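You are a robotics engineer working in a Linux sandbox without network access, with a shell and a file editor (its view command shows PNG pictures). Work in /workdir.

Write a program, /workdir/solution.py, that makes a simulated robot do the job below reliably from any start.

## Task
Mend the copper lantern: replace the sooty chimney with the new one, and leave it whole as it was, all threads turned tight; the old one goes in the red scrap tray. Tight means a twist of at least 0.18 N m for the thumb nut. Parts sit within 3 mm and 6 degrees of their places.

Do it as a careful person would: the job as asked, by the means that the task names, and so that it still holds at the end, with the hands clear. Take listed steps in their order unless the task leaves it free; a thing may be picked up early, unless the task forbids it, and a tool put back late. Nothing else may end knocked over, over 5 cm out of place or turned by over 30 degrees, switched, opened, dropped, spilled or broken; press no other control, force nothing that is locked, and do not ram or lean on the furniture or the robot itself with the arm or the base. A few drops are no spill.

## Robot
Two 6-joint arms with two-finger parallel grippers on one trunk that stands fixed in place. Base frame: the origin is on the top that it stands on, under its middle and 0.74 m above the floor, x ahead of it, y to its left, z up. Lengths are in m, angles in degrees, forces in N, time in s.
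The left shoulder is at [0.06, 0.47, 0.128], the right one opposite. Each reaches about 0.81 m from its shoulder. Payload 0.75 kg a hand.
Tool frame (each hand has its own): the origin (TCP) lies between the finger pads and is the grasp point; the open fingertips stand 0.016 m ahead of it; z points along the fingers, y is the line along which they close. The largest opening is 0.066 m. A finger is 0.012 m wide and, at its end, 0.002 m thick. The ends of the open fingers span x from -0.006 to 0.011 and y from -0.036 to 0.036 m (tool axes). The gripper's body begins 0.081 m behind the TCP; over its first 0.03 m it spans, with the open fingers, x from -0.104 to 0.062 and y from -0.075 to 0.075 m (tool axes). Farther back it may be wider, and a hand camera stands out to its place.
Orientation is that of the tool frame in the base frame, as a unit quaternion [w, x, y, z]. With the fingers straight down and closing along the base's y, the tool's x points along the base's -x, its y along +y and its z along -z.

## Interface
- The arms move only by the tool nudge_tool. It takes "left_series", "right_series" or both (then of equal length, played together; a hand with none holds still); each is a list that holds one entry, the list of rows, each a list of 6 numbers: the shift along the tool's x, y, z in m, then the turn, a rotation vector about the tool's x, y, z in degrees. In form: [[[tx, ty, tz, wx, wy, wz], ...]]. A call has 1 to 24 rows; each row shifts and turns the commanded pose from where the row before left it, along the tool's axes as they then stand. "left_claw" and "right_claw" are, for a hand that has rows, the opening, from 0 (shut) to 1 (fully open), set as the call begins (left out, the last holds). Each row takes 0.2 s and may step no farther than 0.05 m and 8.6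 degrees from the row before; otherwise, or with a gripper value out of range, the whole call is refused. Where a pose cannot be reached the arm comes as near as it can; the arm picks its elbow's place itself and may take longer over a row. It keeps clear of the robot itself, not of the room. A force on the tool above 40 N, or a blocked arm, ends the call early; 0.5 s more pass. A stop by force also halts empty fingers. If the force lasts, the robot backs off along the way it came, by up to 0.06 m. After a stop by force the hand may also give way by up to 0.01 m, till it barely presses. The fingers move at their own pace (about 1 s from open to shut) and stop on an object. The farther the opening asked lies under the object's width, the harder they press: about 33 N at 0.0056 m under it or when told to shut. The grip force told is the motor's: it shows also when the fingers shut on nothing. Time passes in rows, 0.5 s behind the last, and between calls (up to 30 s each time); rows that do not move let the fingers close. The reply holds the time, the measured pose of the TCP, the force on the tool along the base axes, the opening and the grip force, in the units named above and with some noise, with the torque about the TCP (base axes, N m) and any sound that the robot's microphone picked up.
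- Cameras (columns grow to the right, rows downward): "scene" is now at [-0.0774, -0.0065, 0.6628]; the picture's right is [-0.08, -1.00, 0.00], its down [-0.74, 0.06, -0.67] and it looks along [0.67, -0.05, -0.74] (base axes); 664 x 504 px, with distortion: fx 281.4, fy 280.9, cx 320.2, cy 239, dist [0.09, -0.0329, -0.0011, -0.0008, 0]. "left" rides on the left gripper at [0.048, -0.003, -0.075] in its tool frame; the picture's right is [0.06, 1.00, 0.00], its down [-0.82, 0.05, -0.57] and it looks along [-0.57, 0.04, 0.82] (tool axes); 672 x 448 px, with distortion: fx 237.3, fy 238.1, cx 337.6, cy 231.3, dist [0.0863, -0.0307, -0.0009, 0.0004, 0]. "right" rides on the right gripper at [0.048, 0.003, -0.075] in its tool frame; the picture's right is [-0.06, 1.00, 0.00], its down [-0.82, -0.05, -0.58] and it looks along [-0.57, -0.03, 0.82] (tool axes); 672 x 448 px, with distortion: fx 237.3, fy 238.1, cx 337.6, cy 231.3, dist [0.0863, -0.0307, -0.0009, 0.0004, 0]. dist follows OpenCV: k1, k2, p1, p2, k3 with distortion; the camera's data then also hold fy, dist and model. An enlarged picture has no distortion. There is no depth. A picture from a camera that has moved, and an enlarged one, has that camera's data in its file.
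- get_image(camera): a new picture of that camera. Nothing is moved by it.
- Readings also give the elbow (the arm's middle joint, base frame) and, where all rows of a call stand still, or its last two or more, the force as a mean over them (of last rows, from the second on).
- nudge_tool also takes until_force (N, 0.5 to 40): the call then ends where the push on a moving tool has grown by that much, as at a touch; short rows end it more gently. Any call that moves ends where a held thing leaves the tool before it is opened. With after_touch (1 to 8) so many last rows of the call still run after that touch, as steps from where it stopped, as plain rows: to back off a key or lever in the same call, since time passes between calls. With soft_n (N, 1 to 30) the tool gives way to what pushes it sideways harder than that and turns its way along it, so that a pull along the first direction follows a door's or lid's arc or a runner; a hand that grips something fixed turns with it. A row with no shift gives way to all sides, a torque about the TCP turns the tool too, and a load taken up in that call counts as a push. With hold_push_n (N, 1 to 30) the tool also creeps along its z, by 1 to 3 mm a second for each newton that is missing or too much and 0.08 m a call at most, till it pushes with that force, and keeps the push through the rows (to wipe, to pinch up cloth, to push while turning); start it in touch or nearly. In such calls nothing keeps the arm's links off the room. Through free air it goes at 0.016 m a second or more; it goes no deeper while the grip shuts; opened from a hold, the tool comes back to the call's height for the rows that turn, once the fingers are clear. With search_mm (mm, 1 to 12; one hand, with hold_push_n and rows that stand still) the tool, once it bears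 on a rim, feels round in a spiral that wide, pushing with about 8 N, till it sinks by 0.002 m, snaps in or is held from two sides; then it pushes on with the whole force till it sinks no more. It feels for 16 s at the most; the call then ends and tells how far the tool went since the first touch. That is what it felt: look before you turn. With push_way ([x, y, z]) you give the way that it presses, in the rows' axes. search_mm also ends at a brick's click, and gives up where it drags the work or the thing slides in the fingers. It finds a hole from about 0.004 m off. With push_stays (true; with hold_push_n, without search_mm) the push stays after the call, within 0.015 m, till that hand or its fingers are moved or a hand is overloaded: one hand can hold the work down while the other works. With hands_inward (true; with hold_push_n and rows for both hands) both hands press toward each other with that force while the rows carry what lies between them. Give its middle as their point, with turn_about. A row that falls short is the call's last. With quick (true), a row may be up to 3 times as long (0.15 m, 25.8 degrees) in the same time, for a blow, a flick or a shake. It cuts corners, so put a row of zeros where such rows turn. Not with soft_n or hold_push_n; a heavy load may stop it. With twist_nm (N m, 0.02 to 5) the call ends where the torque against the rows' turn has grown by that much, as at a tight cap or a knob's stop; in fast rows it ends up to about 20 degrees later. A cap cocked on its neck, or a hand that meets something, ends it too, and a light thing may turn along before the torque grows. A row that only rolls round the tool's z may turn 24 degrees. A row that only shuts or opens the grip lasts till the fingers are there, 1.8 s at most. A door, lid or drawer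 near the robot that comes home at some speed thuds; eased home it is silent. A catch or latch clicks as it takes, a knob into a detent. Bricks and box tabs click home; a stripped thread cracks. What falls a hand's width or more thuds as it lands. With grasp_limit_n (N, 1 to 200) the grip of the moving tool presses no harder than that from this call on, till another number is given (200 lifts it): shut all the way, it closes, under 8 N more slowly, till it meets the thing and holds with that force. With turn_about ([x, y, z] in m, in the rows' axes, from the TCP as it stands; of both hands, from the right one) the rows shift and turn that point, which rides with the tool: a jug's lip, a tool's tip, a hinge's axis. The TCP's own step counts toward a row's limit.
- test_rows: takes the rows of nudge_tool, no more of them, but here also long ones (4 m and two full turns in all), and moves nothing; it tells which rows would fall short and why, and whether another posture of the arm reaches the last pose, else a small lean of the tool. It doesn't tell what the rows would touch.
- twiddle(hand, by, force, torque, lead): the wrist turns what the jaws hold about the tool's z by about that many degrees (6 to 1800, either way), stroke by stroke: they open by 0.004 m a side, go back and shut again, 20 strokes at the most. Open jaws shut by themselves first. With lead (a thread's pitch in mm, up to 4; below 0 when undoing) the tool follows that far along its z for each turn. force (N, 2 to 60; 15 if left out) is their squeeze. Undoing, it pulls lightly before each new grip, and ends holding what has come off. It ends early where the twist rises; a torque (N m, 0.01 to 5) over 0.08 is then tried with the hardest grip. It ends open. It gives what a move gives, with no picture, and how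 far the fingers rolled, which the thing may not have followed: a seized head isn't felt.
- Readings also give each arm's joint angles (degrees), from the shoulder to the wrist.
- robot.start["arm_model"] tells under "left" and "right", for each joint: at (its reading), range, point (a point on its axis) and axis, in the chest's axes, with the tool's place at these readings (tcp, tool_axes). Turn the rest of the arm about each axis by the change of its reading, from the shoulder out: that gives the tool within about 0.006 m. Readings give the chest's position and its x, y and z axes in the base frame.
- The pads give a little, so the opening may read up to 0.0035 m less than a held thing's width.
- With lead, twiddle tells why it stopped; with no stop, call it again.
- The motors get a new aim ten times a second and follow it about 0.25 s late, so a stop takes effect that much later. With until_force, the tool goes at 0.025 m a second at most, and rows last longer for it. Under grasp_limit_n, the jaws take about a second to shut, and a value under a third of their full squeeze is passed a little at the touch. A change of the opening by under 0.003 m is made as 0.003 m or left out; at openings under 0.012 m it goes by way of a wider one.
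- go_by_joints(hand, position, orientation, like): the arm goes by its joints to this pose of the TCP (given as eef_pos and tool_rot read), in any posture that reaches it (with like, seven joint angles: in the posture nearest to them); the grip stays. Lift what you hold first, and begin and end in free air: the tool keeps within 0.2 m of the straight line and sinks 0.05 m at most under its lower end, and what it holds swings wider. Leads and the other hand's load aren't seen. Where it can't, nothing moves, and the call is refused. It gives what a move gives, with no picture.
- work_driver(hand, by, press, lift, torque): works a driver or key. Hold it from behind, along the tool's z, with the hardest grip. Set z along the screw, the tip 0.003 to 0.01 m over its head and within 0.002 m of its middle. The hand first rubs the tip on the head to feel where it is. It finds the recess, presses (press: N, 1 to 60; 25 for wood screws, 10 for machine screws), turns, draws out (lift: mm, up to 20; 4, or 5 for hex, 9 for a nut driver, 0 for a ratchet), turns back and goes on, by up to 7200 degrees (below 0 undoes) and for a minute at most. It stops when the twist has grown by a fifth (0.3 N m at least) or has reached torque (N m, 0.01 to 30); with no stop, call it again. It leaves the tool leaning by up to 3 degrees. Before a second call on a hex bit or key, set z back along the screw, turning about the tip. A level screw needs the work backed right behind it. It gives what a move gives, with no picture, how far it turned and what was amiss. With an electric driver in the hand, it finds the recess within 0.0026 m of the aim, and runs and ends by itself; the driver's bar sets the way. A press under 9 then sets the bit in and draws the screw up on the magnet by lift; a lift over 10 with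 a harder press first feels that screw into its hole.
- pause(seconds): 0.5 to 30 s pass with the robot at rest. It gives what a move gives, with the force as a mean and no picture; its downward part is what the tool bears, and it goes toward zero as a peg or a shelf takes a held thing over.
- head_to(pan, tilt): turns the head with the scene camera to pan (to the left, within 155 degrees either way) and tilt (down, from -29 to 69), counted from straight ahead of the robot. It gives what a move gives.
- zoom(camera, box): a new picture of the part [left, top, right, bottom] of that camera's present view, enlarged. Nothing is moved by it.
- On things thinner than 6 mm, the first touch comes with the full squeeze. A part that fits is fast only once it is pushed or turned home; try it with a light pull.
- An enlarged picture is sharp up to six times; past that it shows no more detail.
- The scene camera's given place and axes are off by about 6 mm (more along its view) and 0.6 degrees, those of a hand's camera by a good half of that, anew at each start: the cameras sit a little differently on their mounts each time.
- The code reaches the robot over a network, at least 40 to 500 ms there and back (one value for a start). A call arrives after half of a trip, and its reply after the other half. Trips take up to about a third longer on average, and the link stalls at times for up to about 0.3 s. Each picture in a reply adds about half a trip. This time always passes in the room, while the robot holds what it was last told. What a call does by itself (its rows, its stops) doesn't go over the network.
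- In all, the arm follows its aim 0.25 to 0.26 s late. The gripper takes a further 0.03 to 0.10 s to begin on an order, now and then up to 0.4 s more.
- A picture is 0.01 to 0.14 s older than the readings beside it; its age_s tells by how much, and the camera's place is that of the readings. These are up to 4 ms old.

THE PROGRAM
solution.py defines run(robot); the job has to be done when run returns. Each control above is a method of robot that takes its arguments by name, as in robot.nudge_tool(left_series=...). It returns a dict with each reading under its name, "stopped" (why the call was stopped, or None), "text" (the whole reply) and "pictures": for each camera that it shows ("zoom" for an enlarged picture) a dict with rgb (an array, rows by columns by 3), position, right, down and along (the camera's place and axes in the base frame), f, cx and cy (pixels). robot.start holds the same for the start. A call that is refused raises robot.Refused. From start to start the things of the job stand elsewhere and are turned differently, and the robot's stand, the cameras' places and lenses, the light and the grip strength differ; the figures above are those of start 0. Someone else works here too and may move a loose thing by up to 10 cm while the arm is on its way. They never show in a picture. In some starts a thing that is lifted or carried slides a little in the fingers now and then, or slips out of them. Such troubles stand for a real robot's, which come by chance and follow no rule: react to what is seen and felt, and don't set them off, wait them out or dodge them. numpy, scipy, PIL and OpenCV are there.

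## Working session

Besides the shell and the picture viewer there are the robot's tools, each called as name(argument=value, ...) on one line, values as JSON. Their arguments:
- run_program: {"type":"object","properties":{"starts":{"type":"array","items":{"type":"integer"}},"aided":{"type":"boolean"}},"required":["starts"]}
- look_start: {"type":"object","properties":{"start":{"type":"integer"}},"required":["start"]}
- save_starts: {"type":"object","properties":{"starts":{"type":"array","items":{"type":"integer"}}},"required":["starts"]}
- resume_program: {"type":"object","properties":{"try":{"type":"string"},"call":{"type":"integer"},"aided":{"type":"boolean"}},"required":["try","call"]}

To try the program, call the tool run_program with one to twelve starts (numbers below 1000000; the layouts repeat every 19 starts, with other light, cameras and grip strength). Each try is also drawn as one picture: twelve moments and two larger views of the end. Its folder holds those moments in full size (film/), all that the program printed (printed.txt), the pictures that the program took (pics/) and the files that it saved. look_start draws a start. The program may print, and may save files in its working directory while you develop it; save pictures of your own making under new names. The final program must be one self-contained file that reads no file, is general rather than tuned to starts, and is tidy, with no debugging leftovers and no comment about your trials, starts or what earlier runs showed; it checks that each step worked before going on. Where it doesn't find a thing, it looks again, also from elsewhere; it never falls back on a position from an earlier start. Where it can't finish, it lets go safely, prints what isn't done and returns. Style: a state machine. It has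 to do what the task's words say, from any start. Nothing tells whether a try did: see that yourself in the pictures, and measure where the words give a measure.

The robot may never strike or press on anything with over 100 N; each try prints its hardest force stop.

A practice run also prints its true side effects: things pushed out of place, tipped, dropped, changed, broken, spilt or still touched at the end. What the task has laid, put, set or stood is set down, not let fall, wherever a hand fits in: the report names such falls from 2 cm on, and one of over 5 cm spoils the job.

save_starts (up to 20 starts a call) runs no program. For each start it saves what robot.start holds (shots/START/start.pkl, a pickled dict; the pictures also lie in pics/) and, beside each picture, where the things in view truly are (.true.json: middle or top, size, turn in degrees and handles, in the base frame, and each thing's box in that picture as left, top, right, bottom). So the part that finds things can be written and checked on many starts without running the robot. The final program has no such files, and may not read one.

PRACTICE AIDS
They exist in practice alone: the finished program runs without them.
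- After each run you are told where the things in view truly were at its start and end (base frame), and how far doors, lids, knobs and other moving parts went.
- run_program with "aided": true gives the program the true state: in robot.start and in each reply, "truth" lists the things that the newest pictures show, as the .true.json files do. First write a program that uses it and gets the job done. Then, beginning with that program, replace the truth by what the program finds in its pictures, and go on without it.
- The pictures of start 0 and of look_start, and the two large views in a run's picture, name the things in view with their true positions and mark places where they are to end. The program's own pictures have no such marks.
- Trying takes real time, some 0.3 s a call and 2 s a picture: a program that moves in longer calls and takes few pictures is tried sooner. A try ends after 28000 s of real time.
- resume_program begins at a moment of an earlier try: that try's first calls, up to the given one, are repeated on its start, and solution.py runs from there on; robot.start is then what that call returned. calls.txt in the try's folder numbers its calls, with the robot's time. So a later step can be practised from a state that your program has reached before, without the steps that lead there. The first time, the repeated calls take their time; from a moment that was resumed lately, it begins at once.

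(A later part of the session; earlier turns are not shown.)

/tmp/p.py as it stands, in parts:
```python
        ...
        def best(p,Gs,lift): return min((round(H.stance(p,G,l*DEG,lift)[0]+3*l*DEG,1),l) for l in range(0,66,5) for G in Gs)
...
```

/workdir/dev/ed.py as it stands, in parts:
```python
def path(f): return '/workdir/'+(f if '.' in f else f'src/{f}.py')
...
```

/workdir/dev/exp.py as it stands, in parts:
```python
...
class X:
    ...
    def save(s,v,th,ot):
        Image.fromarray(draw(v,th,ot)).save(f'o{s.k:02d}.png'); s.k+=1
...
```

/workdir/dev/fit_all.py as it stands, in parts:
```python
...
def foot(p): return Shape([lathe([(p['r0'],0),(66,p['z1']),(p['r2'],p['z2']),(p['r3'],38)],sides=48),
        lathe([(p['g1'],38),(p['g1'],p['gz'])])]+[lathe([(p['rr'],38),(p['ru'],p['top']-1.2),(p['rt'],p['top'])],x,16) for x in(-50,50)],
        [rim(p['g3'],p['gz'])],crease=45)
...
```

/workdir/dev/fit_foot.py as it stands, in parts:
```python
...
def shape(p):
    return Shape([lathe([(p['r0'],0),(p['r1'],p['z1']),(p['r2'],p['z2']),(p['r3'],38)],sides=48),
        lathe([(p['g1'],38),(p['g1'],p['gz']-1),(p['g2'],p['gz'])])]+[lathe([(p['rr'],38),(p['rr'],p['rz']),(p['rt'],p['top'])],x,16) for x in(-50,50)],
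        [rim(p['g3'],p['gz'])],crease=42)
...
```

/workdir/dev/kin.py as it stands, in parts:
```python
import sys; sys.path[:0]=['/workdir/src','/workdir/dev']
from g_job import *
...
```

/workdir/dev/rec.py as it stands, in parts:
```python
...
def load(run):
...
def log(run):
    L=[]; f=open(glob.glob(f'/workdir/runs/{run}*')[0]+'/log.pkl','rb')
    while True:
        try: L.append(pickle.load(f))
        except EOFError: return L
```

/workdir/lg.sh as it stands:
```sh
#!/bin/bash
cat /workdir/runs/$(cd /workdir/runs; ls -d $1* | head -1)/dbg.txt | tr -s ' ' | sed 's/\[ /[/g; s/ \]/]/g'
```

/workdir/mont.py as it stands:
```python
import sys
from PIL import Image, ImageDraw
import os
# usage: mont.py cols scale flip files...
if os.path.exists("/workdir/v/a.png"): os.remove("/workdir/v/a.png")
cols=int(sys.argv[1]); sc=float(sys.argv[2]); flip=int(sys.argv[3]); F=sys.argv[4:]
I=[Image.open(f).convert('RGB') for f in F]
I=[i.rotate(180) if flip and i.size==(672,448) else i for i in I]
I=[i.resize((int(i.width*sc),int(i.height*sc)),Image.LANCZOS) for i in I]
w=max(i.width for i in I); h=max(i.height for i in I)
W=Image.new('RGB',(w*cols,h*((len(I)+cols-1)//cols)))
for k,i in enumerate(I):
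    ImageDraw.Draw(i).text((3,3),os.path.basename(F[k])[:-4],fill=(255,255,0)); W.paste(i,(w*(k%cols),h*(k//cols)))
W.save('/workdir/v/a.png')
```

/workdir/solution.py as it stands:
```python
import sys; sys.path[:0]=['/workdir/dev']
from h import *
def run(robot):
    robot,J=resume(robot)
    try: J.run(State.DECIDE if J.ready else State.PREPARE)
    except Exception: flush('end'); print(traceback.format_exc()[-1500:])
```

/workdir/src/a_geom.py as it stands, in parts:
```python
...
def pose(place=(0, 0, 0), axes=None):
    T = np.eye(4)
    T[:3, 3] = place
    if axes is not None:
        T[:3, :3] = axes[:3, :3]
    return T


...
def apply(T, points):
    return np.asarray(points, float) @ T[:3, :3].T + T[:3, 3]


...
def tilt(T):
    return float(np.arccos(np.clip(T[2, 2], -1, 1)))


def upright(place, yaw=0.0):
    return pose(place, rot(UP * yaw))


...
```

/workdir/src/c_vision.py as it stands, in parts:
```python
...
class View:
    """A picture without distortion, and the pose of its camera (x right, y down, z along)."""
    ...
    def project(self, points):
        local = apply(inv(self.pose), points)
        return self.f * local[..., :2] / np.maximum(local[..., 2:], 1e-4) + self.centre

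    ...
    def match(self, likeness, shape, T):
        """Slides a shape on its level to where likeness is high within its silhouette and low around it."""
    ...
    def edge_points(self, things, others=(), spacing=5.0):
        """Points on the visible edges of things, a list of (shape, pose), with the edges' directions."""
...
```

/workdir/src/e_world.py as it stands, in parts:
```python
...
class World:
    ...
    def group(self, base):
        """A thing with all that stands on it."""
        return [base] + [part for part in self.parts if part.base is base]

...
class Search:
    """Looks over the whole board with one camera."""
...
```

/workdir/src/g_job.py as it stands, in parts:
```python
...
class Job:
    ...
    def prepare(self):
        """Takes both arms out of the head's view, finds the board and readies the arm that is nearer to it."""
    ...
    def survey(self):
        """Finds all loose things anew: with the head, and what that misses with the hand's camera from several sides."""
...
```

View /workdir/v/a.png

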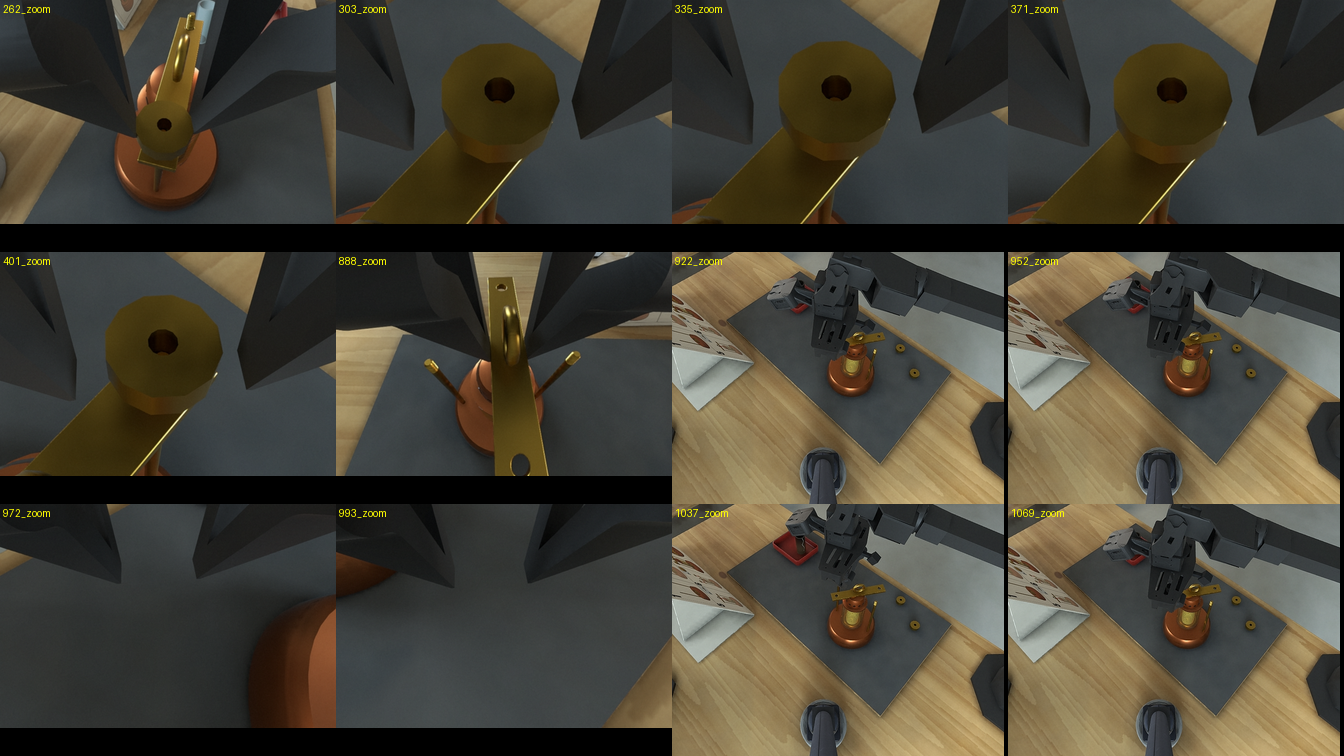

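```bash
cd /workdir && python mont.py 4 0.5 1 $(for n in 244 251 253 255 262 289 291 298 303 324 326 335; do echo runs/040_start126/pics/${n}_zoom.png; done); sed -n 95,150p src/c_vision.py
```

```text
        side = (normals[:, ::-1] * [1, -1])[:, None]
        tones = sum(cv2.remap(self.tones, (grid + k * side).astype(np.float32), None, cv2.INTER_LINEAR,
                              borderMode=cv2.BORDER_REPLICATE) for k in (-2, 0, 2)) / 3
        slope = np.linalg.norm(tones[:, 2:] - tones[:, :-2], axis=2) / 2
        before, here, after = slope[:, :-2], slope[:, 1:-1], slope[:, 2:]
        peak = (here >= before) & (here > after) & (here > 0.012)
        fine = np.clip(0.5 * (before - after) / np.minimum(before - 2 * here + after, -1e-9), -0.5, 0.5)
        return offsets[2:-2] + fine, np.where(peak, here / (here + 0.03), 0)

    def best_shifts(self, pixels, normals, reach, count):
        """The shifts in the picture, up to reach pixels, that lay these edge pixels best on the picture's edges."""
        scale = int(np.clip(reach // 20, 2, 4))
        small = cv2.resize(self.tones, None, fx=1 / scale, fy=1 / scale, interpolation=cv2.INTER_AREA)
        gx, gy = cv2.Sobel(small, -1, 1, 0, scale=1 / 8), cv2.Sobel(small, -1, 0, 1, scale=1 / 8)
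        xx, yy, xy = (gx * gx).sum(2), (gy * gy).sum(2), (gx * gy).sum(2)
        field = cv2.GaussianBlur(cv2.merge([xx - yy, 2 * xy]) / (xx + yy + 0.03 ** 2)[..., None], (0, 0), 1.0)
        r = int(reach // scale) + 1
        field = np.pad(field, ((r, r), (r, r), (0, 0)))
        score = np.zeros((2 * r + 1, 2 * r + 1), np.float32)
        cells = np.clip(((pixels + 0.5) // scale).astype(int), 0, np.array(small.shape[1::-1]) - 1)
        for (u, v), (nx, ny) in zip(cells, normals):
            patch = field[v:v + 2 * r + 1, u:u + 2 * r + 1]
            score += patch[..., 0] * (nx * nx - ny * ny) + patch[..., 1] * (2 * nx * ny)
        peaks = np.argwhere(score >= cv2.dilate(score, np.ones((5, 5))))
        peaks = peaks[np.argsort(-score[peaks[:, 0], peaks[:, 1]])[:count]]
        return (peaks[:, ::-1] - r) * float(scale)

    def refine(self, things, others, frame, spread, move, widths):
        """Improves move, a shift and turn of things in the axes of frame; gives it with the share of edges met."""
        share, count = 0.0, 0
        for width in widths:
            M = frame @ pose(move[:3], rot(move[3:])) @ inv(frame)
            points, ways = self.edge_points([(shape, M @ T) for shape, T in things], others)
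            count = len(points)
            if count < 12:
                return move, 0.0, count
            pixels, normals = self.normals(points, ways)
            offsets, strength = self.steps_across(pixels, normals, int(2.5 * width + 1))
            rate = self.rates(apply(inv(M @ frame), points), frame, move)
            rate = np.einsum("ik,ikj->ij", normals, rate)
            step = np.zeros(6)
            for sigma in width * np.array([1.0, 0.85, 0.7, 0.6]):
                likely = strength * np.exp(-0.5 * ((offsets - (rate @ step)[:, None]) / sigma) ** 2)
                total = likely.sum(1) + 1e-9
                aim = (likely * offsets).sum(1) / total
                weight = total / (total + 0.15) / (2 * sigma) ** 2
                normal = rate.T @ (rate * weight[:, None]) + np.diag(spread ** -2.0)
                step = np.linalg.solve(normal, rate.T @ (weight * aim) - move * spread ** -2.0)
            move = move + step
            miss = (offsets - (rate @ step)[:, None]) / 1.5
            share = float((np.minimum(strength / 0.45, 1) * np.exp(-0.5 * miss ** 2)).max(1).mean())
        return move, share, count

    def rates(self, local, frame, move):
        """How the pixels of these points change with each of the six numbers of move."""
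        def pixels(m):
```

View /workdir/v/a.png

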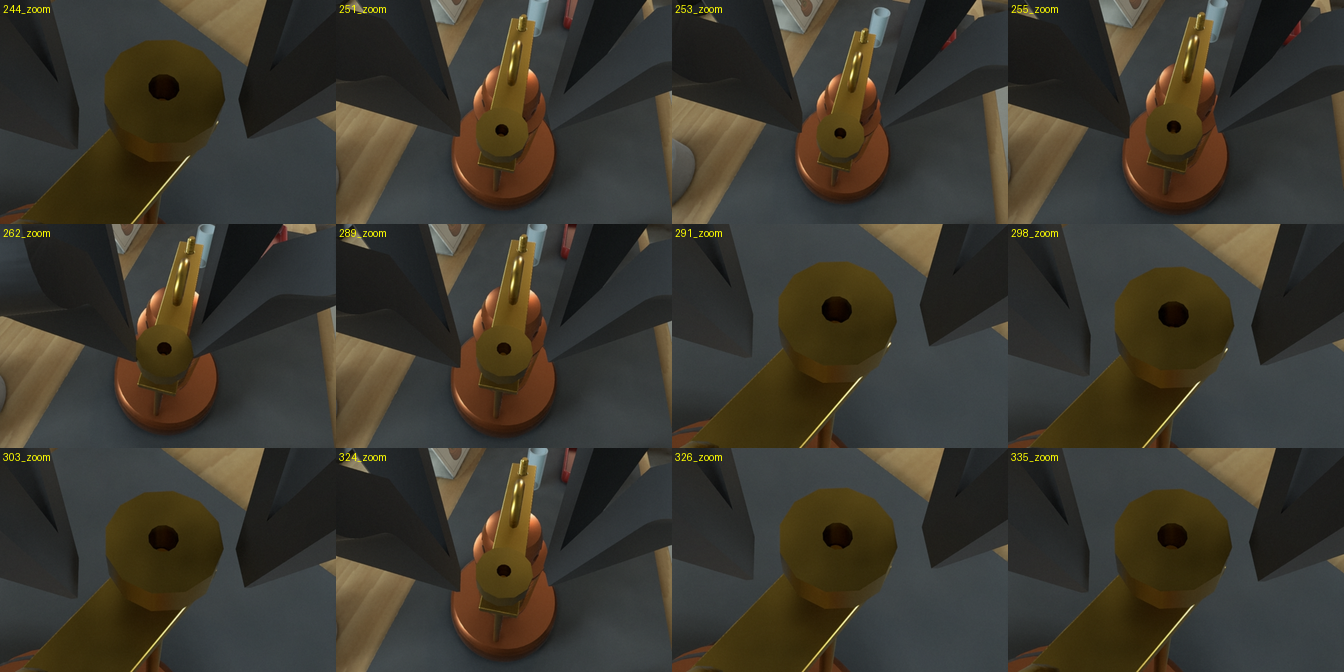

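```bash
cd /workdir && cat > dev/off.py <<'E'
import sys,json,glob; sys.path[:0]=['/workdir/src','/workdir/dev']
from g_job import *
from PIL import Image
np.set_printoptions(suppress=True,linewidth=200,precision=1)
def f6(g): return np.r_[g[:3]/MM,g[3:]/DEG].round(1)
def view(run,n):
    f=glob.glob(f'/workdir/runs/{run}/pics/{n:03d}_*.png')[0]
    p=json.load(open(f[:-4]+'.json')); p['rgb']=np.array(Image.open(f).convert('RGB')); return View(p)
def draw(v,things,others=(),col=(0,255,0),im=None):
    im=v.rgb.copy() if im is None else im
    p,_=v.edge_points(things,others,spacing=4)
    for u in np.round(v.project(p)).astype(int): im[u[1],u[0]]=col
    return im
E
cat > /tmp/a.py <<'E'
import sys; sys.path[:0]=['/workdir/dev']
from off import *
W=World()
for n in (251,253,255,262,287,289,322,324,354,356,389,391):
    v=view('040_start126',n); best=None
    for yaw in (36,41,46,51):
        W.foot.put(upright([.247,-.079,.01],yaw*DEG))
        g=[(p.shape,p.pose) for p in (W.foot,W.globe,W.cowl,W.yoke)]
        M,s=v.fit(g,[],pose([.247,-.079,.12]),[.02,.02,.01,.05,.05,.08],.03)
        if not best or s>best[0]: best=(s,M@W.foot.pose)
    s,F=best; r=[]
    for h in (4,6,8,10):
      for t in (0,10,20):
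        T=F@W.nuts[0].seat@upright([0,0,h*MM],t*DEG)
        M,s2=v.fit([(NUT,T)],[],T,[.002,.002,.002,.05,.05,.05],.004); r.append((s2,f6(gap(W.nuts[0].seat,inv(F)@M@T))))
    print(n,round(s,2),*max(r,key=lambda x:x[0]))
E
python /tmp/a.py
```

```text
251 0.76 0.9490473294954554 [ 0.6 -0.4  5.5 -0.3  0.5 -2.1]
253 0.76 0.9290830543723124 [ 0.4 -0.3  5.5  0.2  0.5 -1.4]
255 0.53 0.891155075217199 [ 5.8 -5.1  6.6  0.6  2.2 26.3]
262 0.51 0.32018477942499296 [-4.  -1.7  1.3  0.4  0.6  1.2]
287 0.77 0.9082551976120661 [-0.2 -0.1  5.4  0.4  0.1 -0.6]
289 0.75 0.9626088270755768 [-0.2 -0.1  5.4  0.5  0.  -0.8]
322 0.74 0.9359786177687572 [ 1.1  0.2  5.5  0.4  0.5 -0.6]
324 0.53 0.9691960617835033 [ 4.7 -2.4  6.5  0.2  1.6  1.4]
354 0.77 0.9328270860070735 [ 0.2 -0.   5.6 -0.3  0.5 -1.2]
356 0.75 0.9410170527357352 [ 0.3 -0.   5.5 -0.4  0.3 -1.4]
389 0.77 0.9487505945286836 [ 0.5  0.1  5.6  0.3  0.3 -0. ]
391 0.75 0.9494054470374226 [ 0.5 -0.   5.7  0.   0.3  0.4]
```

```bash
cd /workdir && ./lg.sh 041_start126 | grep -E "twist|look thumb|PICK|UNSCREW| fit " | awk '/UNSCREW/{c++} c==2' | sed -E 's/dq \[[^]]*\]//' | head -60 | cut -c1-120; for d in runs/039*; do grep -B8 "^PICK thumb" $d/dbg.txt | grep -oE "local \[.*" | tr -s ' ' | head -2 | tr '\n' ';'; echo; done
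```

```text
UNSCREW -50
 fit 32 545 0.89 [0.8 -0.5 -0.1 -0. -0. -3.3]
 fit 32 324 0.87 [0.5 0.6 -0.1 -0.3 0.3 -0.2]
 fit 32 102 0.9 [-0.5 -0.8 -0.6 0. -0.1 0.4]
 look thumb nut [220.8 -113.7 176.4] 44.2  local [0. 0. -0.6] 0.0
 fit 33 575 0.89 [0.3 0.2 0.1 0.3 -0.1 0.]
 fit 33 342 0.88 [0.5 0.6 -0.1 -0.3 0.2 -0.1]
 fit 33 118 0.93 [-0.6 -0.9 -0.1 0. -0.1 -0.1]
 look thumb nut [221.4 -113.7 176.3] 44.0  local [0. 0. -0.7] 0.0
 twist -60 0.088 h -0.58
 fit 34 267 0.89 [-0.1 0.4 0. 0. -0. 0.3]
 twist -300 0.092 h 0.25
 fit 35 254 0.86 [0. -0.2 -0. -0. 0. 1.6]
 twist -300 0.061 h 1.09
 fit 36 253 0.84 [-0.5 -0. -0. -0. 0. -7.9]
 twist -300 0.082 h 1.92
 fit 37 253 0.9 [0.4 -0.1 -0. -0. 0. -8.1]
 twist -300 0.12 h 2.75
 fit 38 253 0.86 [-0.1 0.1 -0. -0. 0. -8.]
 twist -300 0.103 h 3.59
 fit 39 253 0.83 [-0.1 0.1 -0. -0. 0. -7.6]
 twist -300 0.052 h 4.42
 fit 40 253 0.89 [0.2 -0.2 -0. -0. 0. -8.]
 twist -300 0.121 h 5.25
 fit 41 251 0.88 [-0.2 -0.1 -0. -0. 0. 2.8]
 twist -300 0.086 h 6.0
 fit 42 253 0.88 [0.2 0.2 -0. -0. 0. -6.3]
 fit 43 588 0.88 [-0.2 0.4 0.1 0.4 -0.4 3.8]
 fit 43 357 0.87 [0.5 0.7 0.1 -0.4 0.2 -0.3]
 fit 43 114 0.94 [-0.4 -1.2 -0.7 0.1 -0.1 2.5]
 look thumb nut [220.9 -114. 182.3] -13.1  local [0. 0. 5.3] 0.0
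PICK thumb nut [221. -114. 182.] yaw 1 lean 0
 fit 44 543 0.88 [-0.9 -1.6 -0.1 -0. -0. -3.]
 fit 44 321 0.86 [0.4 0.6 -0.1 -0.3 0.2 -0.3]
 fit 44 104 0.94 [-0.3 -1. -0.1 0. 0. 0.5]
 look thumb nut [220.5 -114.5 182.2] -12.9  local [0. 0. 5.2] 0.0
 fit 45 587 0.89 [0.1 0.6 0.1 0.3 -0.1 0.2]
 fit 45 354 0.87 [0.5 0.6 -0. -0.3 0.2 -0.3]
 fit 45 124 0.96 [-0.5 -1.2 -0.1 0. -0.1 0.1]
 look thumb nut [221.2 -114.3 182.2] -12.8  local [0. 0. 5.2] 0.0
 fit 46 105 0.97 [0.4 0.7 -0.1 0.2 -0.4 1.9]
 fit 46 332 0.89 [0.8 1.6 -0.9 -0.1 -0.1 0.1]
 fit 46 279 0.89 [-0. -0.1 0.4 0.1 0. 0.]
 fit 47 239 0.95 [0.1 -0. 0.1 0.2 -0.1 10.2]
 fit 48 263 0.94 [0. 0. -0. 0. -0. 0.]
 look thumb nut [240.4 -246. 10.] -25.9 
PICK yoke [257. -78. 172.] yaw -19 lean 0
local [0. 0. 5.9] 0.0;local [0. 0. 5.7] 0.0;
local [0. 0. 5.7] 0.0;local [0. 0. 5.9] 0.0;
local [0. 0. 6.] 0.0;local [0. 0. 6.] 0.0;
local [0. 0. 5.3] 0.0;local [0. 0. 5.6] 0.0;
local [0. 0. 5.7] 0.0;local [0. 0. 5.7] 0.0;
local [0. 0. 5.7] 0.0;local [0. 0. 5.7] 0.0;
local [0. 0. 5.8] 0.0;local [0. 0. 5.3] 0.0;
local [0. 0. 5.2] 0.0;local [0. 0. 5.3] 0.0;
local [0. 0. 5.6] 0.0;local [0. 0. 5.7] 0.0;
local [0. 0. 5.5] 0.0;local [0. 0. 5.6] 0.0;
```

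```bash
cd /workdir && awk '$1>=205 && $1<=300{printf "%s:%s:%s ", $1,$2,substr($4,1,1)}' runs/040_start126/calls.txt; ./lg.sh 041_start126 | awk '/^PICK thumb/{c++} c==2' | head -32 | cut -c1-170
```

```text
205:357.3:n 206:358.8:n 207:362.7:n 208:363.8:n 209:367.5:n 210:367.7:z 211:369.6:n 212:373.6:n 213:374.7:n 214:376.4:n 215:378.7:n 216:378.9:z 217:381.7:n 218:381.9:z 219:384.4:n 220:384.6:z 221:386.4:n 222:387.6:n 223:389.2:n 224:390.3:n 225:391.4:n 226:392.5:n 227:392.7:z 228:394.3:n 229:395.4:n 230:396.6:n 231:397.7:n 232:399.0:n 233:400.7:n 234:401.6:g 235:402.7:n 236:404.4:n 237:408.4:n 238:408.6:z 239:409.1:z 240:413.0:z 241:415.3:z 242:416.5:z 243:422.9:n 244:424.8:n 245:425.0:z 246:425.8:z 247:426.3:z 248:428.6:n 249:430.1:n 250:430.3:z 251:432.7:n 252:432.9:z 253:435.7:n 254:435.9:z 255:437.6:n 256:439.1:n 257:443.0:n 258:444.1:n 259:447.8:n 260:448.1:z 261:450.0:n 262:453.9:n 263:455.0:n 264:458.8:n 265:459.0:z 266:460.3:g 267:461.4:n 268:463.6:n 269:467.6:n 270:467.8:z 271:468.2:z 272:472.0:z 273:475.0:z 274:476.2:z 275:482.6:n 276:484.5:n 277:484.7:z 278:485.6:z 279:486.0:z 280:488.4:n 281:489.9:n 282:490.2:z 283:492.5:n 284:492.7:z 285:495.6:n 286:495.8:z 287:497.4:n 288:498.5:n 289:499.6:n 290:500.7:n 291:502.2:n 292:506.1:n 293:507.4:n 294:511.2:n 295:511.4:z 296:512.7:g 297:513.8:n 298:515.9:n 299:519.9:n 300:520.1:z PICK thumb nut [221. -114. 182.] yaw 1 lean 0
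 #221 388.3 r travel/sweep 3 [223.4 -112.2 229.7] lag [0. 0.6 0.7 -0.1 0.6 0.2] F [-2.8 -6.1 -2.6] Tz -0.06 w 37.6
 travel 0.0 s
 fit 44 543 0.88 [-0.9 -1.6 -0.1 -0. -0. -3.]
 fit 44 321 0.86 [0.4 0.6 -0.1 -0.3 0.2 -0.3]
 fit 44 104 0.94 [-0.3 -1. -0.1 0. 0. 0.5]
 true [211 -114 190] t0 [247 -79 100] t0
 look thumb nut [220.5 -114.5 182.2] -12.9 dq [-0.7 0.5 0.7 -3.4 -3.3] local [0. 0. 5.2] 0.0
 #223 391.0 r settle/glide 4 [222.5 -111.9 214.9] lag [-0.6 0.7 -0.1 -0.1 0.3 -0.2] F [1. 1.5 1.4] Tz -0.02 w 37.6
 fit 45 587 0.89 [0.1 0.6 0.1 0.3 -0.1 0.2]
 fit 45 354 0.87 [0.5 0.6 -0. -0.3 0.2 -0.3]
 fit 45 124 0.96 [-0.5 -1.2 -0.1 0. -0.1 0.1]
 true [211 -114 190] t0 [247 -79 100] t0
 look thumb nut [221.2 -114.3 182.2] -12.8 dq [-0.7 0.6 0.6 -3.5 -3.3] local [0. 0. 5.2] 0.0
 #225 393.2 r settle/glide 3 [222. -110.7 206.9] lag [-0.4 0.6 -0.4 -0.1 0.5 -0.2] F [1. 1.3 2.1] Tz 0.06 w 37.6
 #226 394.3 r seize/settle 2 [221.7 -111.2 202.1] lag [0.2 0.5 0. -0.2 0. -0.] F [0.1 2. 2.6] Tz -0.08 w 37.6
 #227 395.4 r seize/settle 2 [222.3 -111.8 202.2] lag [0.2 0.7 0.7 -0.3 0.3 -0.1] F [-3.4 -5.2 -3.1] Tz 0.07 w 37.6
 #228 396.9 r shut/relax 4 [222.3 -111.6 202.5] lag [-0.1 1.1 0.3 -0.2 0.2 -0.1] F [-0.6 -0.6 0.] Tz -0.05 w 24.4
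 #229 398.0 r draw_off/creep 2 [222.3 -111.7 206.5] lag [-0.1 1.7 0.5 -0.2 0.5 -0.2] F [-0.7 -1.4 -2.8] Tz 0.04 w 24.4
 #230 399.1 r draw_off/creep 2 [222.3 -112.1 209.7] lag [-0.1 1.7 0.5 -0.2 0.5 -0.3] F [-0.1 -1.3 -3.3] Tz -0.01 w 24.4
 #231 400.2 r draw_off/creep 2 [222.3 -112.4 211.4] lag [-0.1 1.6 0.6 -0.2 0.5 -0.3] F [0.5 0.5 -4.3] Tz -0.03 w 24.4
 fit 46 105 0.97 [0.4 0.7 -0.1 0.2 -0.4 1.9]
 fit 46 332 0.89 [0.8 1.6 -0.9 -0.1 -0.1 0.1]
 fit 46 279 0.89 [-0. -0.1 0.4 0.1 0. 0.]
 true [211 -114 199] t0 [247 -79 100] t0
 look lantern [257.3 -77.8 10.] 44.0 dq [-0.7 0.5 0.7 -3.4 -3.3] held [1.9 -0.1 20.4] [0.7 0.2] to seat [-1.3 -1. 14.5]
 #233 402.2 r settle/glide 3 [221.9 -111. 217.5] lag [-0.3 0.6 0.9 -0.1 -0. -0.2] F [-1.3 -5.5 -4.6] Tz 0.06 w 24.4
KEEP 233
===== SET_ASIDE 402.2 cpu 52
PLACE thumb nut [241. -245. 10.] None yaw 0
 #235 406.5 r travel/sweep 5 [203.7 -211.3 227.3] lag [0.2 1.4 -0.4 -0.2 0.4 -0.4] F [2.2 4.8 1.6] Tz 0.11 w 24.4
 #236 408.9 r travel/sweep 8 [242.9 -244.3 44.4] lag [0.1 0.4 -0.2 -0.3 0.3 0.] F [-0.7 2.5 1.1] Tz -0.03 w 24.4
```

```bash
cd /workdir && python - <<'E'
from PIL import Image
A=[Image.open(f).convert('RGB').rotate(180) for f in ('runs/040_start126/pics/255_zoom.png','runs/040_start126/pics/262_zoom.png','runs/041_start126/o046.jpg')]
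W=Image.new('RGB',(1350,600))
for k,a in enumerate(A): W.paste(a.crop((190,20,490,420)).resize((450,600),Image.LANCZOS),(450*k,0))
W.save('v/a.png')
E
cat runs/040_start126/pics/255_zoom.json runs/040_start126/pics/262_zoom.json
```

```text
{"position": [0.202, -0.1639, 0.292], "right": [-0.8798, 0.4751, -0.0162], "down": [0.3948, 0.7493, 0.5316], "along": [0.2648, 0.4613, -0.8469], "f": 426.6, "cx": 370.5, "cy": 264.7, "age_s": 0.018}{"position": [0.2031, -0.1628, 0.2885], "right": [-0.8796, 0.4754, -0.0159], "down": [0.3972, 0.7525, 0.5252], "along": [0.2616, 0.4558, -0.8508], "f": 409.7, "cx": 371.5, "cy": 260.4, "age_s": 0.032}
```

View /workdir/v/a.png

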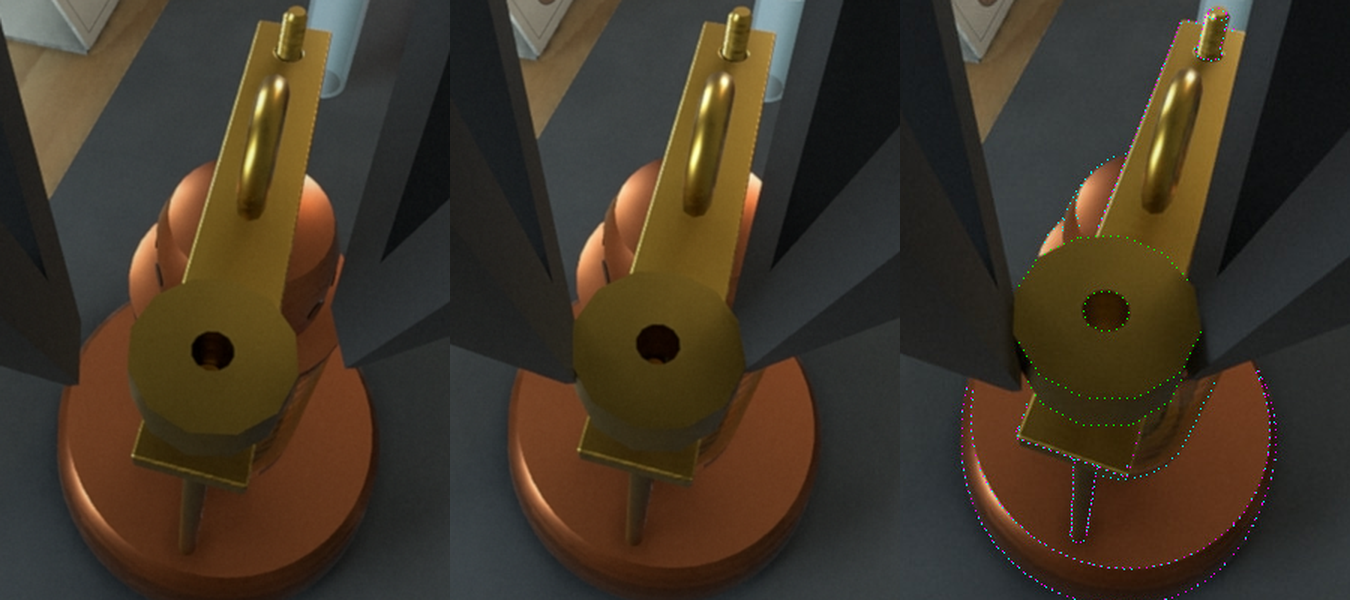

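```bash
cd /workdir && cat gremlin.py; cat > dev/rp.py <<'E'
"""Replays a logged run offline (same calls in the same order)."""
import sys,glob; sys.path[:0]=['/workdir/src','/workdir/dev']
from off import *
import rec
class End(Exception): pass
class Replay:
    class Refused(Exception): pass
    def __init__(s,run,first=0):
        d=glob.glob(f'/workdir/runs/{run}')[0]; s.L=rec.log(run); s.n=first
        files=sorted((p for p in glob.glob(d+'/pics/*.png') if not p.split('/')[-1].startswith('000')),key=lambda p:int(p.split('/')[-1].split('_')[0]))
        pics=[p for _,_,r in s.L[1:] for p in r['pictures'].values()]
        for p,f in zip(pics,files[len(files)-len(pics):]): p['file']=f
        s.start=s.L[0][2]
        for c,p in s.start['pictures'].items(): p['rgb']=np.zeros((504,664,3) if c=='scene' else (448,672,3),np.uint8)
    def __getattr__(s,name):
        def f(**kw):
            s.n+=1
            if s.n>=len(s.L) or s.L[s.n][0]!=name: raise End(f'{s.n} {name}')
            r=s.last=s.L[s.n][2]
            for p in r['pictures'].values(): p['rgb']=np.array(Image.open(p['file']).convert('RGB'))
            return r
        return f
E
cat > /tmp/a.py <<'E'
import sys; sys.path[:0]=['/workdir/dev']
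from rp import *
R=Replay('041_start40'); J=Job(R)
f0=Search.fit; g0=Search.guesses
def fit(s,v,p,T,l):
    r=f0(s,v,p,T,l)
    if p is J.world.new: print('  fit',l,round(tilt(T)/DEG),'->',round(r[0]),round(r[1],2),round(tilt(r[2])/DEG),(apply(r[2],p.shape.middle)/MM).round())
    return r
def gs(s,p,o):
    r=g0(s,p,o)
    if p is J.world.new: print(R.n,'guesses',[(round(a,2),round(tilt(T)/DEG)) for a,T in r[:12]],'upright',[(round(a,2),(T[:3,3]/MM).round()) for a,T in r if tilt(T)<.01], p.known and (p.pose[:3,3]/MM).round())
    return r
Search.fit=fit; Search.guesses=gs
try: J.prepare(); J.survey()
except End as e: print(e)
E
python /tmp/a.py
```

```text
import sys; sys.path[:0]=['/workdir/dev']
from h import *
G=dict(doom=None,n=0)
def picked(A,r,part,grasp):
    G['doom']=G['rng'].uniform(.0,.36) if A.held and not part.fallen and G['rng'].random()<(.1 if G.get('last') is part else .45) else None
wrapm(Hand,'pick_up',picked)
follow=Arm.follow
def spoil(A,track,**o):
    if A.held and G['doom'] is not None and traceback.extract_stack()[-2].name=='sweep':
        P=np.array([A.chain.forward(j)[:3,3] for j in [A.joints]+list(track)]); d=np.cumsum(np.linalg.norm(np.diff(P,axis=0),axis=1))
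        if d[-1]>G['doom']:
            k=max(min(int(np.searchsorted(d,G['doom'])),len(track)-2),0); G['doom']=None
            if k: follow(A,track[:k],**o)
            print('GREMLIN',A.held.name,(A.held.pose[:3,3]/MM).round(),'tilt',round(tilt(A.held.pose)/DEG),'off foot',round(norm((A.held.pose-A.world.foot.pose)[:2,3])/MM))
            G['last']=A.held; follow(A,track[k:k+2],opening=A.width+6*MM); A.relax(5,opening=0); G['n']+=1
            raise Trouble(f"gremlin {G['n']}")
        G['doom']-=d[-1]
    follow(A,track,**o)
Arm.follow=spoil
def run(robot):
    G.update(doom=None,n=0,rng=np.random.default_rng(int(robot.start['pictures']['scene']['rgb'].sum())))
    robot,J=resume(robot); S['most']=24
    def stop(): raise AssertionError('enough')
    J.__class__.run_down=lambda J:stop()
    try: J.run(State.DECIDE if J.ready else State.PREPARE)
    except Exception: flush('end'); print(traceback.format_exc()[-1500:])
10 guesses [(0.86, 72), (0.85, 0), (0.76, 90), (0.76, 90), (0.76, 55), (0.72, 55), (0.71, 72), (0.7, 72), (0.7, 55), (0.7, 55), (0.69, 90), (0.69, 90)] upright [(0.85, array([344., 147.,  10.]))] False
  fit True 0 -> 87 0.9 0 [340. 145.  46.]
  fit False 72 -> 34 0.73 75 [353. 149.  34.]
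  fit False 0 -> 54 0.9 0 [340. 145.  46.]
  fit False 90 -> 34 0.73 103 [359. 150.  26.]
  fit False 90 -> 35 0.73 77 [360. 151.  25.]
  fit False 55 -> 13 0.51 54 [358. 150.  44.]
  fit False 55 -> 14 0.52 49 [351. 149.  46.]
  fit False 72 -> 16 0.55 56 [354. 150.  38.]
  fit False 72 -> 33 0.72 75 [352. 150.  35.]
  fit False 55 -> 10 0.52 51 [349. 148.  47.]
  fit False 55 -> 9 0.5 51 [350. 148.  47.]
  fit False 90 -> 36 0.74 102 [361. 151.  24.]
  fit False 90 -> 35 0.73 77 [360. 151.  24.]
  fit False 72 -> 15 0.54 56 [354. 150.  38.]
  fit False 72 -> 12 0.49 61 [354. 149.  36.]
  fit False 90 -> 35 0.75 104 [358. 150.  28.]
  fit False 90 -> 38 0.75 79 [363. 152.  20.]
  fit False 72 -> 33 0.72 75 [353. 148.  35.]
  fit False 55 -> 12 0.51 55 [358. 150.  44.]
  fit False 55 -> 2 0.37 50 [351. 149.  46.]
16 guesses [(0.76, 90), (0.76, 90), (0.75, 0), (0.72, 90), (0.72, 90), (0.72, 72), (0.7, 72), (0.69, 55), (0.68, 72), (0.67, 55), (0.67, 72), (0.65, 55)] upright [(0.75, array([372., 130.,  10.]))] [357. 130.  10.]
  fit False 90 -> 35 0.54 85 [385. 149.  27.]
  fit False 90 -> 33 0.53 95 [385. 149.  27.]
  fit False 90 -> 3 0.36 92 [386. 144.  26.]
  fit False 90 -> 1 0.35 89 [385. 143.  28.]
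  fit False 72 -> 5 0.39 67 [384. 151.  41.]
  fit False 72 -> 45 0.58 88 [378. 139.  39.]
  fit False 55 -> 28 0.55 51 [377. 137.  40.]
  fit False 72 -> 3 0.37 64 [380. 146.  29.]
  fit False 55 -> 0 0.35 62 [371. 130.  44.]
  fit False 72 -> -2 0.33 74 [384. 150.  37.]
  fit False 55 -> -3 0.33 66 [365. 135.  46.]
  fit False 55 -> -1 0.34 59 [386. 149.  48.]
  fit False 72 -> 4 0.37 77 [371. 145.  37.]
  fit False 55 -> -10 0.26 54 [369. 138.  44.]
  fit False 90 -> -18 0.26 88 [379. 157.  27.]
  fit False 90 -> -15 0.28 90 [391. 140.  24.]
  fit False 55 -> 15 0.45 52 [375. 134.  45.]
  fit False 72 -> 9 0.42 58 [384. 143.  31.]
  fit False 55 -> -10 0.27 61 [390. 152.  38.]
```

```bash
cd /workdir && python - <<'E'
import glob,re
tot=0;carry=0
for d in sorted(glob.glob('runs/0[23]*')):
    try: L=open(d+'/dbg.txt').read().split('\n')
    except: continue
    if any('GREMLIN' in l or l.startswith('resumed') for l in L): continue
    n=sum(l.startswith(('PICK','GATHER')) for l in L); part=None; ev=[]; foot=None
    for i,l in enumerate(L):
        m=re.match(r'(PICK|GATHER) ([a-z ]+)',l)
        if m: part=m.group(2).strip().split()[-1]
        m=re.match(r'\s+look lantern \[([^\]]*)\]',l)
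        if m: foot=[float(x) for x in m.group(1).split()]
        if 'left the tool' in l and l.startswith('  #'):
            m=re.match(r'\s+#(\d+) (\S+) \w (\S+) (\d+) \[([^\]]*)\]',l); p=[float(x) for x in m.group(5).split()]
            ev.append(f"{part} {m.group(3)} off{((p[0]-foot[0])**2+(p[1]-foot[1])**2)**.5:.0f} z{p[2]:.0f}")
    tot+=len(ev); carry+=n
    if ev: print(d[5:],n,ev)
print(tot,carry)
E
```

```text
027_start13 6 ['nut turn_nut/roll off55 z197', 'nut turn_nut/roll off54 z194', 'nut turn_nut/roll off50 z195', 'nut turn_nut/roll off64 z197', 'nut turn_nut/roll off50 z196']Traceback (most recent call last):
  File "<stdin>", line 15, in <module>
TypeError: 'NoneType' object is not subscriptable
```

```bash
cd /workdir && python - <<'E'
import glob,re
tot=0;carry=0;runs=0
for d in sorted(glob.glob('runs/03*')):
    try: L=open(d+'/dbg.txt').read().split('\n')
    except: continue
    if any('GREMLIN' in l or l.startswith('resumed') for l in L) or not any(l.startswith('calib') for l in L): continue
    n=sum(l.startswith(('PICK','GATHER')) for l in L); part=None; ev=[]; foot=[0,0]
    for i,l in enumerate(L):
        m=re.match(r'(PICK|GATHER) ([a-z ]+)',l)
        if m: part=m.group(2).strip().split()[-1]
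        m=re.match(r'\s+look lantern \[([^\]]*)\]',l)
        if m: foot=[float(x) for x in m.group(1).split()]
        if 'left the tool' in l and l.startswith('  #'):
            m=re.match(r'\s+#(\d+) (\S+) \w (\S+) (\d+) \[([^\]]*)\]',l); p=[float(x) for x in m.group(5).split()]
            ev.append(f"{part} {m.group(3).split('/')[0]} off{((p[0]-foot[0])**2+(p[1]-foot[1])**2)**.5:.0f} z{p[2]:.0f}")
    tot+=len(ev); carry+=n; runs+=n>8
    if ev: print(d[5:],n,ev)
print(tot,carry,runs)
E
sed -n 1,200p dev/mock.py | cut -c1-220; cat dev/mk.py
```

```text
032_start63 15 ['nut travel off169 z46', 'nut travel off171 z81']
035_start76 15 ['yoke draw_off off3 z194']
035_start79 11 ['yoke travel off30 z235']
035_start88 7 ['chimney travel off235 z230']
039_start111 19 ['nut travel off186 z118', 'nut travel off97 z245']
039_start113 18 ['yoke travel off149 z149', 'chimney travel off166 z196', 'cowl travel off157 z165', 'yoke travel off107 z215', 'nut travel off142 z130']
12 443 29
"""Kinematic mock: no pictures; the world model is taken as true. Tests planning and control flow."""
import sys,pickle,time; sys.path[:0]=['/workdir/src','/workdir/dev']
import h
from h import *
LAY={0:((.29,-.035),(.417,.212,143),(.379,.052)),1:((.255,-.071),(.481,.014,45),(.392,.112)),3:((.255,-.071),(.416,.033,23),(.232,.058)),4:((.325,0),(.552,.085,45),(.4,.071)),
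5:((.255,-.071),(.392,.013,57),(.332,.092)),6:((.255,-.071),(.481,.014,45),(.39,.066)),7:((.255,-.071),(.406,-.004,59),(.311,.081)),8:((.29,-.035),(.413,.151,127),(.18,-.062)),9:((.255,-.071),(.359,.136,8),(.138,-.12)),
10:((.255,-.071),(.481,.014,45),(.416,.104)),11:((.255,-.071),(.481,.014,45),(.348,.106)),12:((.325,0),(.552,.085,45),(.418,.097)),13:((.255,-.071),(.417,.011,114),(.266,.103)),15:((.255,-.071),(.481,.014,45),(.375,.093)
17:((.255,-.071),(.42,.028,148),(.281,.088)),18:((.255,-.071),(.481,.014,45),(.322,.027))}
class Mock:
    class Refused(Exception): pass
    def __init__(s): s.start=pickle.load(open('/workdir/shots/7/start.pkl','rb')); s.n=0
    def __getattr__(s,n): return lambda **k:dict(s.start,stopped=None,text='')
def send(A,aims,opening=None,**o):
    for a,b in zip([A.aim]+list(aims),aims): assert abs(a-b).max()<30*DEG,(a/DEG,b/DEG)
    if min(abs(a[4]) for a in aims)<6*DEG: print('STRAIGHT',(aims[-1]/DEG).round())
    P=[A.motors.forward(j) for j in [A.aim]+list(aims)]
    for a,b in zip(P,P[1:]):
        d=inv(a)@b; r=rotvec(d)/DEG
        assert norm(d[:3,3])<.05 and (norm(r)<8.6 or (norm(r[:2])<.05 and abs(r[2])<24)),(d[:3,3],r)
    A.aim=aims[-1]; e=A.aim+USUAL_SAG-A.joints; j=A.joints+np.sign(e)*np.maximum(abs(e)-np.radians([.3,.55,.3,.1,.1,.3]),0); r=A.chain.forward(j); W=A.world; A.robot.n+=1
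    if A.held:
        p=A.held; T=r@p.local; z=.01
        if p is not W.foot and norm((inv(W.foot.pose@p.seat)@T)[:2,3])<.004: z=.01+p.seat[2,3]+(THREAD if p.shape is NUT else 0)
        if apply(T,p.shape.points)[:,2].min()<z-.001 and r[2,3]<A.read[2,3]: j,r=A.joints,A.read
    A.joints,A.read=j,r; A.torque=np.zeros(3)
    if opening: A.width=opening
def jump(A,j):
    if norm(j-A.joints)>1e-6: print('JUMP',(A.joints/DEG).round(),(j/DEG).round())
    A.aim=j; A.sag=USUAL_SAG.copy(); A.joints=j+USUAL_SAG*.5; A.read=A.chain.forward(A.joints)
def shut(A,p,f): A.width=p.width
tn=Hand.turn_nut
def turn_nut(A,nut,a,firm=False):
    tn(A,nut,a,firm); A.torque[2]=.5*(A.above_seat(nut)<1e-5); return A.torque[2]
Arm.send=send; Hand.shut=shut; Hand.turn_nut=turn_nut; Arm.jump=jump; Hand.calibrate=Hand.look=Hand.fit_held=Hand.picture=lambda *a,**k:1
Hand.fit_part=lambda A,v,p,*a:(p.pose,1)
import g_job
def job(k):
    f,t,n=LAY[k]; F=upright([*f,.01],45*DEG); g_job.find_board=lambda v:F@pose([0,-.04,0]); J=Job(Mock()); W=J.world
    T={W.foot:F,W.tray:upright([*t[:2],.01],t[2]*DEG),W.new:upright([*n,.01])}
    class Se:
        def __init__(s,*a): pass
        def misses(s,p): T.update({q:q.pose for q in W.parts if q.known}); return False
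        def find(s,p,*a): p.put(T[p]); return True
    sv=J.survey
    def survey(): T.update({q:q.pose for q in W.parts if q.known}); return sv()
    J.survey=survey
    import f_hand; f_hand.Search=g_job.Search=Se; return J
def gauge(J):
    J.park(J.hand); y=J.world.yoke; J.g=getattr(J,'g',0)+1
    y.put(y.seat@pose([0,0,.001],rot([0,{1:.07,2:-.07}.get(J.g,0),0])),J.world.foot)
Job.gauge_yoke=gauge
import sys; sys.path[:0]=['/workdir/dev']
from mock import *
import io
for k in ([int(x) for x in sys.argv[1:]] or LAY):
    J=job(k); so=sys.stdout; sys.stdout=b=io.StringIO(); t=time.time(); e=''
    try: J.run()
    except Exception: e=traceback.format_exc()[-700:]
    sys.stdout=so; L=b.getvalue().split('\n')
    if len(sys.argv)>1: print('\n'.join(l for l in L if l and l[0] not in ' ='))
    print(k,'calls',J.robot.n,'moves',sum(l.startswith('PICK') for l in L),'leans',[l.split()[-1] for l in L if l.startswith('PICK') and not l.endswith(' 0')],'cpu',round(time.time()-t),e,*[l for l in L if l.startswith(('Trouble','Not'))])
```

```bash
cd /workdir && nproc && ls -la --time-style=full-iso runs/041_start*/calls.txt runs/041_start*/solution.py runs/040_start*/calls.txt | awk '{print $7,$9}' && cat dev/ed.py
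```

```text
2
00:00:00.000000000 runs/040_start116/calls.txt
00:00:00.000000000 runs/040_start123/calls.txt
00:00:00.000000000 runs/040_start124/calls.txt
00:00:00.000000000 runs/040_start125/calls.txt
00:00:00.000000000 runs/040_start126/calls.txt
00:00:00.000000000 runs/040_start127/calls.txt
00:00:00.000000000 runs/040_start40/calls.txt
00:00:00.000000000 runs/040_start71/calls.txt
00:00:00.000000000 runs/041_start126/calls.txt
16:07:45.379430966 runs/041_start126/solution.py
00:00:00.000000000 runs/041_start40/calls.txt
16:07:45.191194797 runs/041_start40/solution.py
00:00:00.000000000 runs/041_start71/calls.txt
16:07:45.062313244 runs/041_start71/solution.py
def path(f): return '/workdir/'+(f if '.' in f else f'src/{f}.py')
def sub(f,a,b):
    f=path(f); s=open(f).read(); assert s.count(a)==1,(f,a,s.count(a)); open(f,'w').write(s.replace(a,b))
def cut(f,a,b,new):
    f=path(f); s=open(f).read(); i=s.index(a); j=s.index(b,i) if b else len(s); open(f,'w').write(s[:i]+new+s[j:])
```

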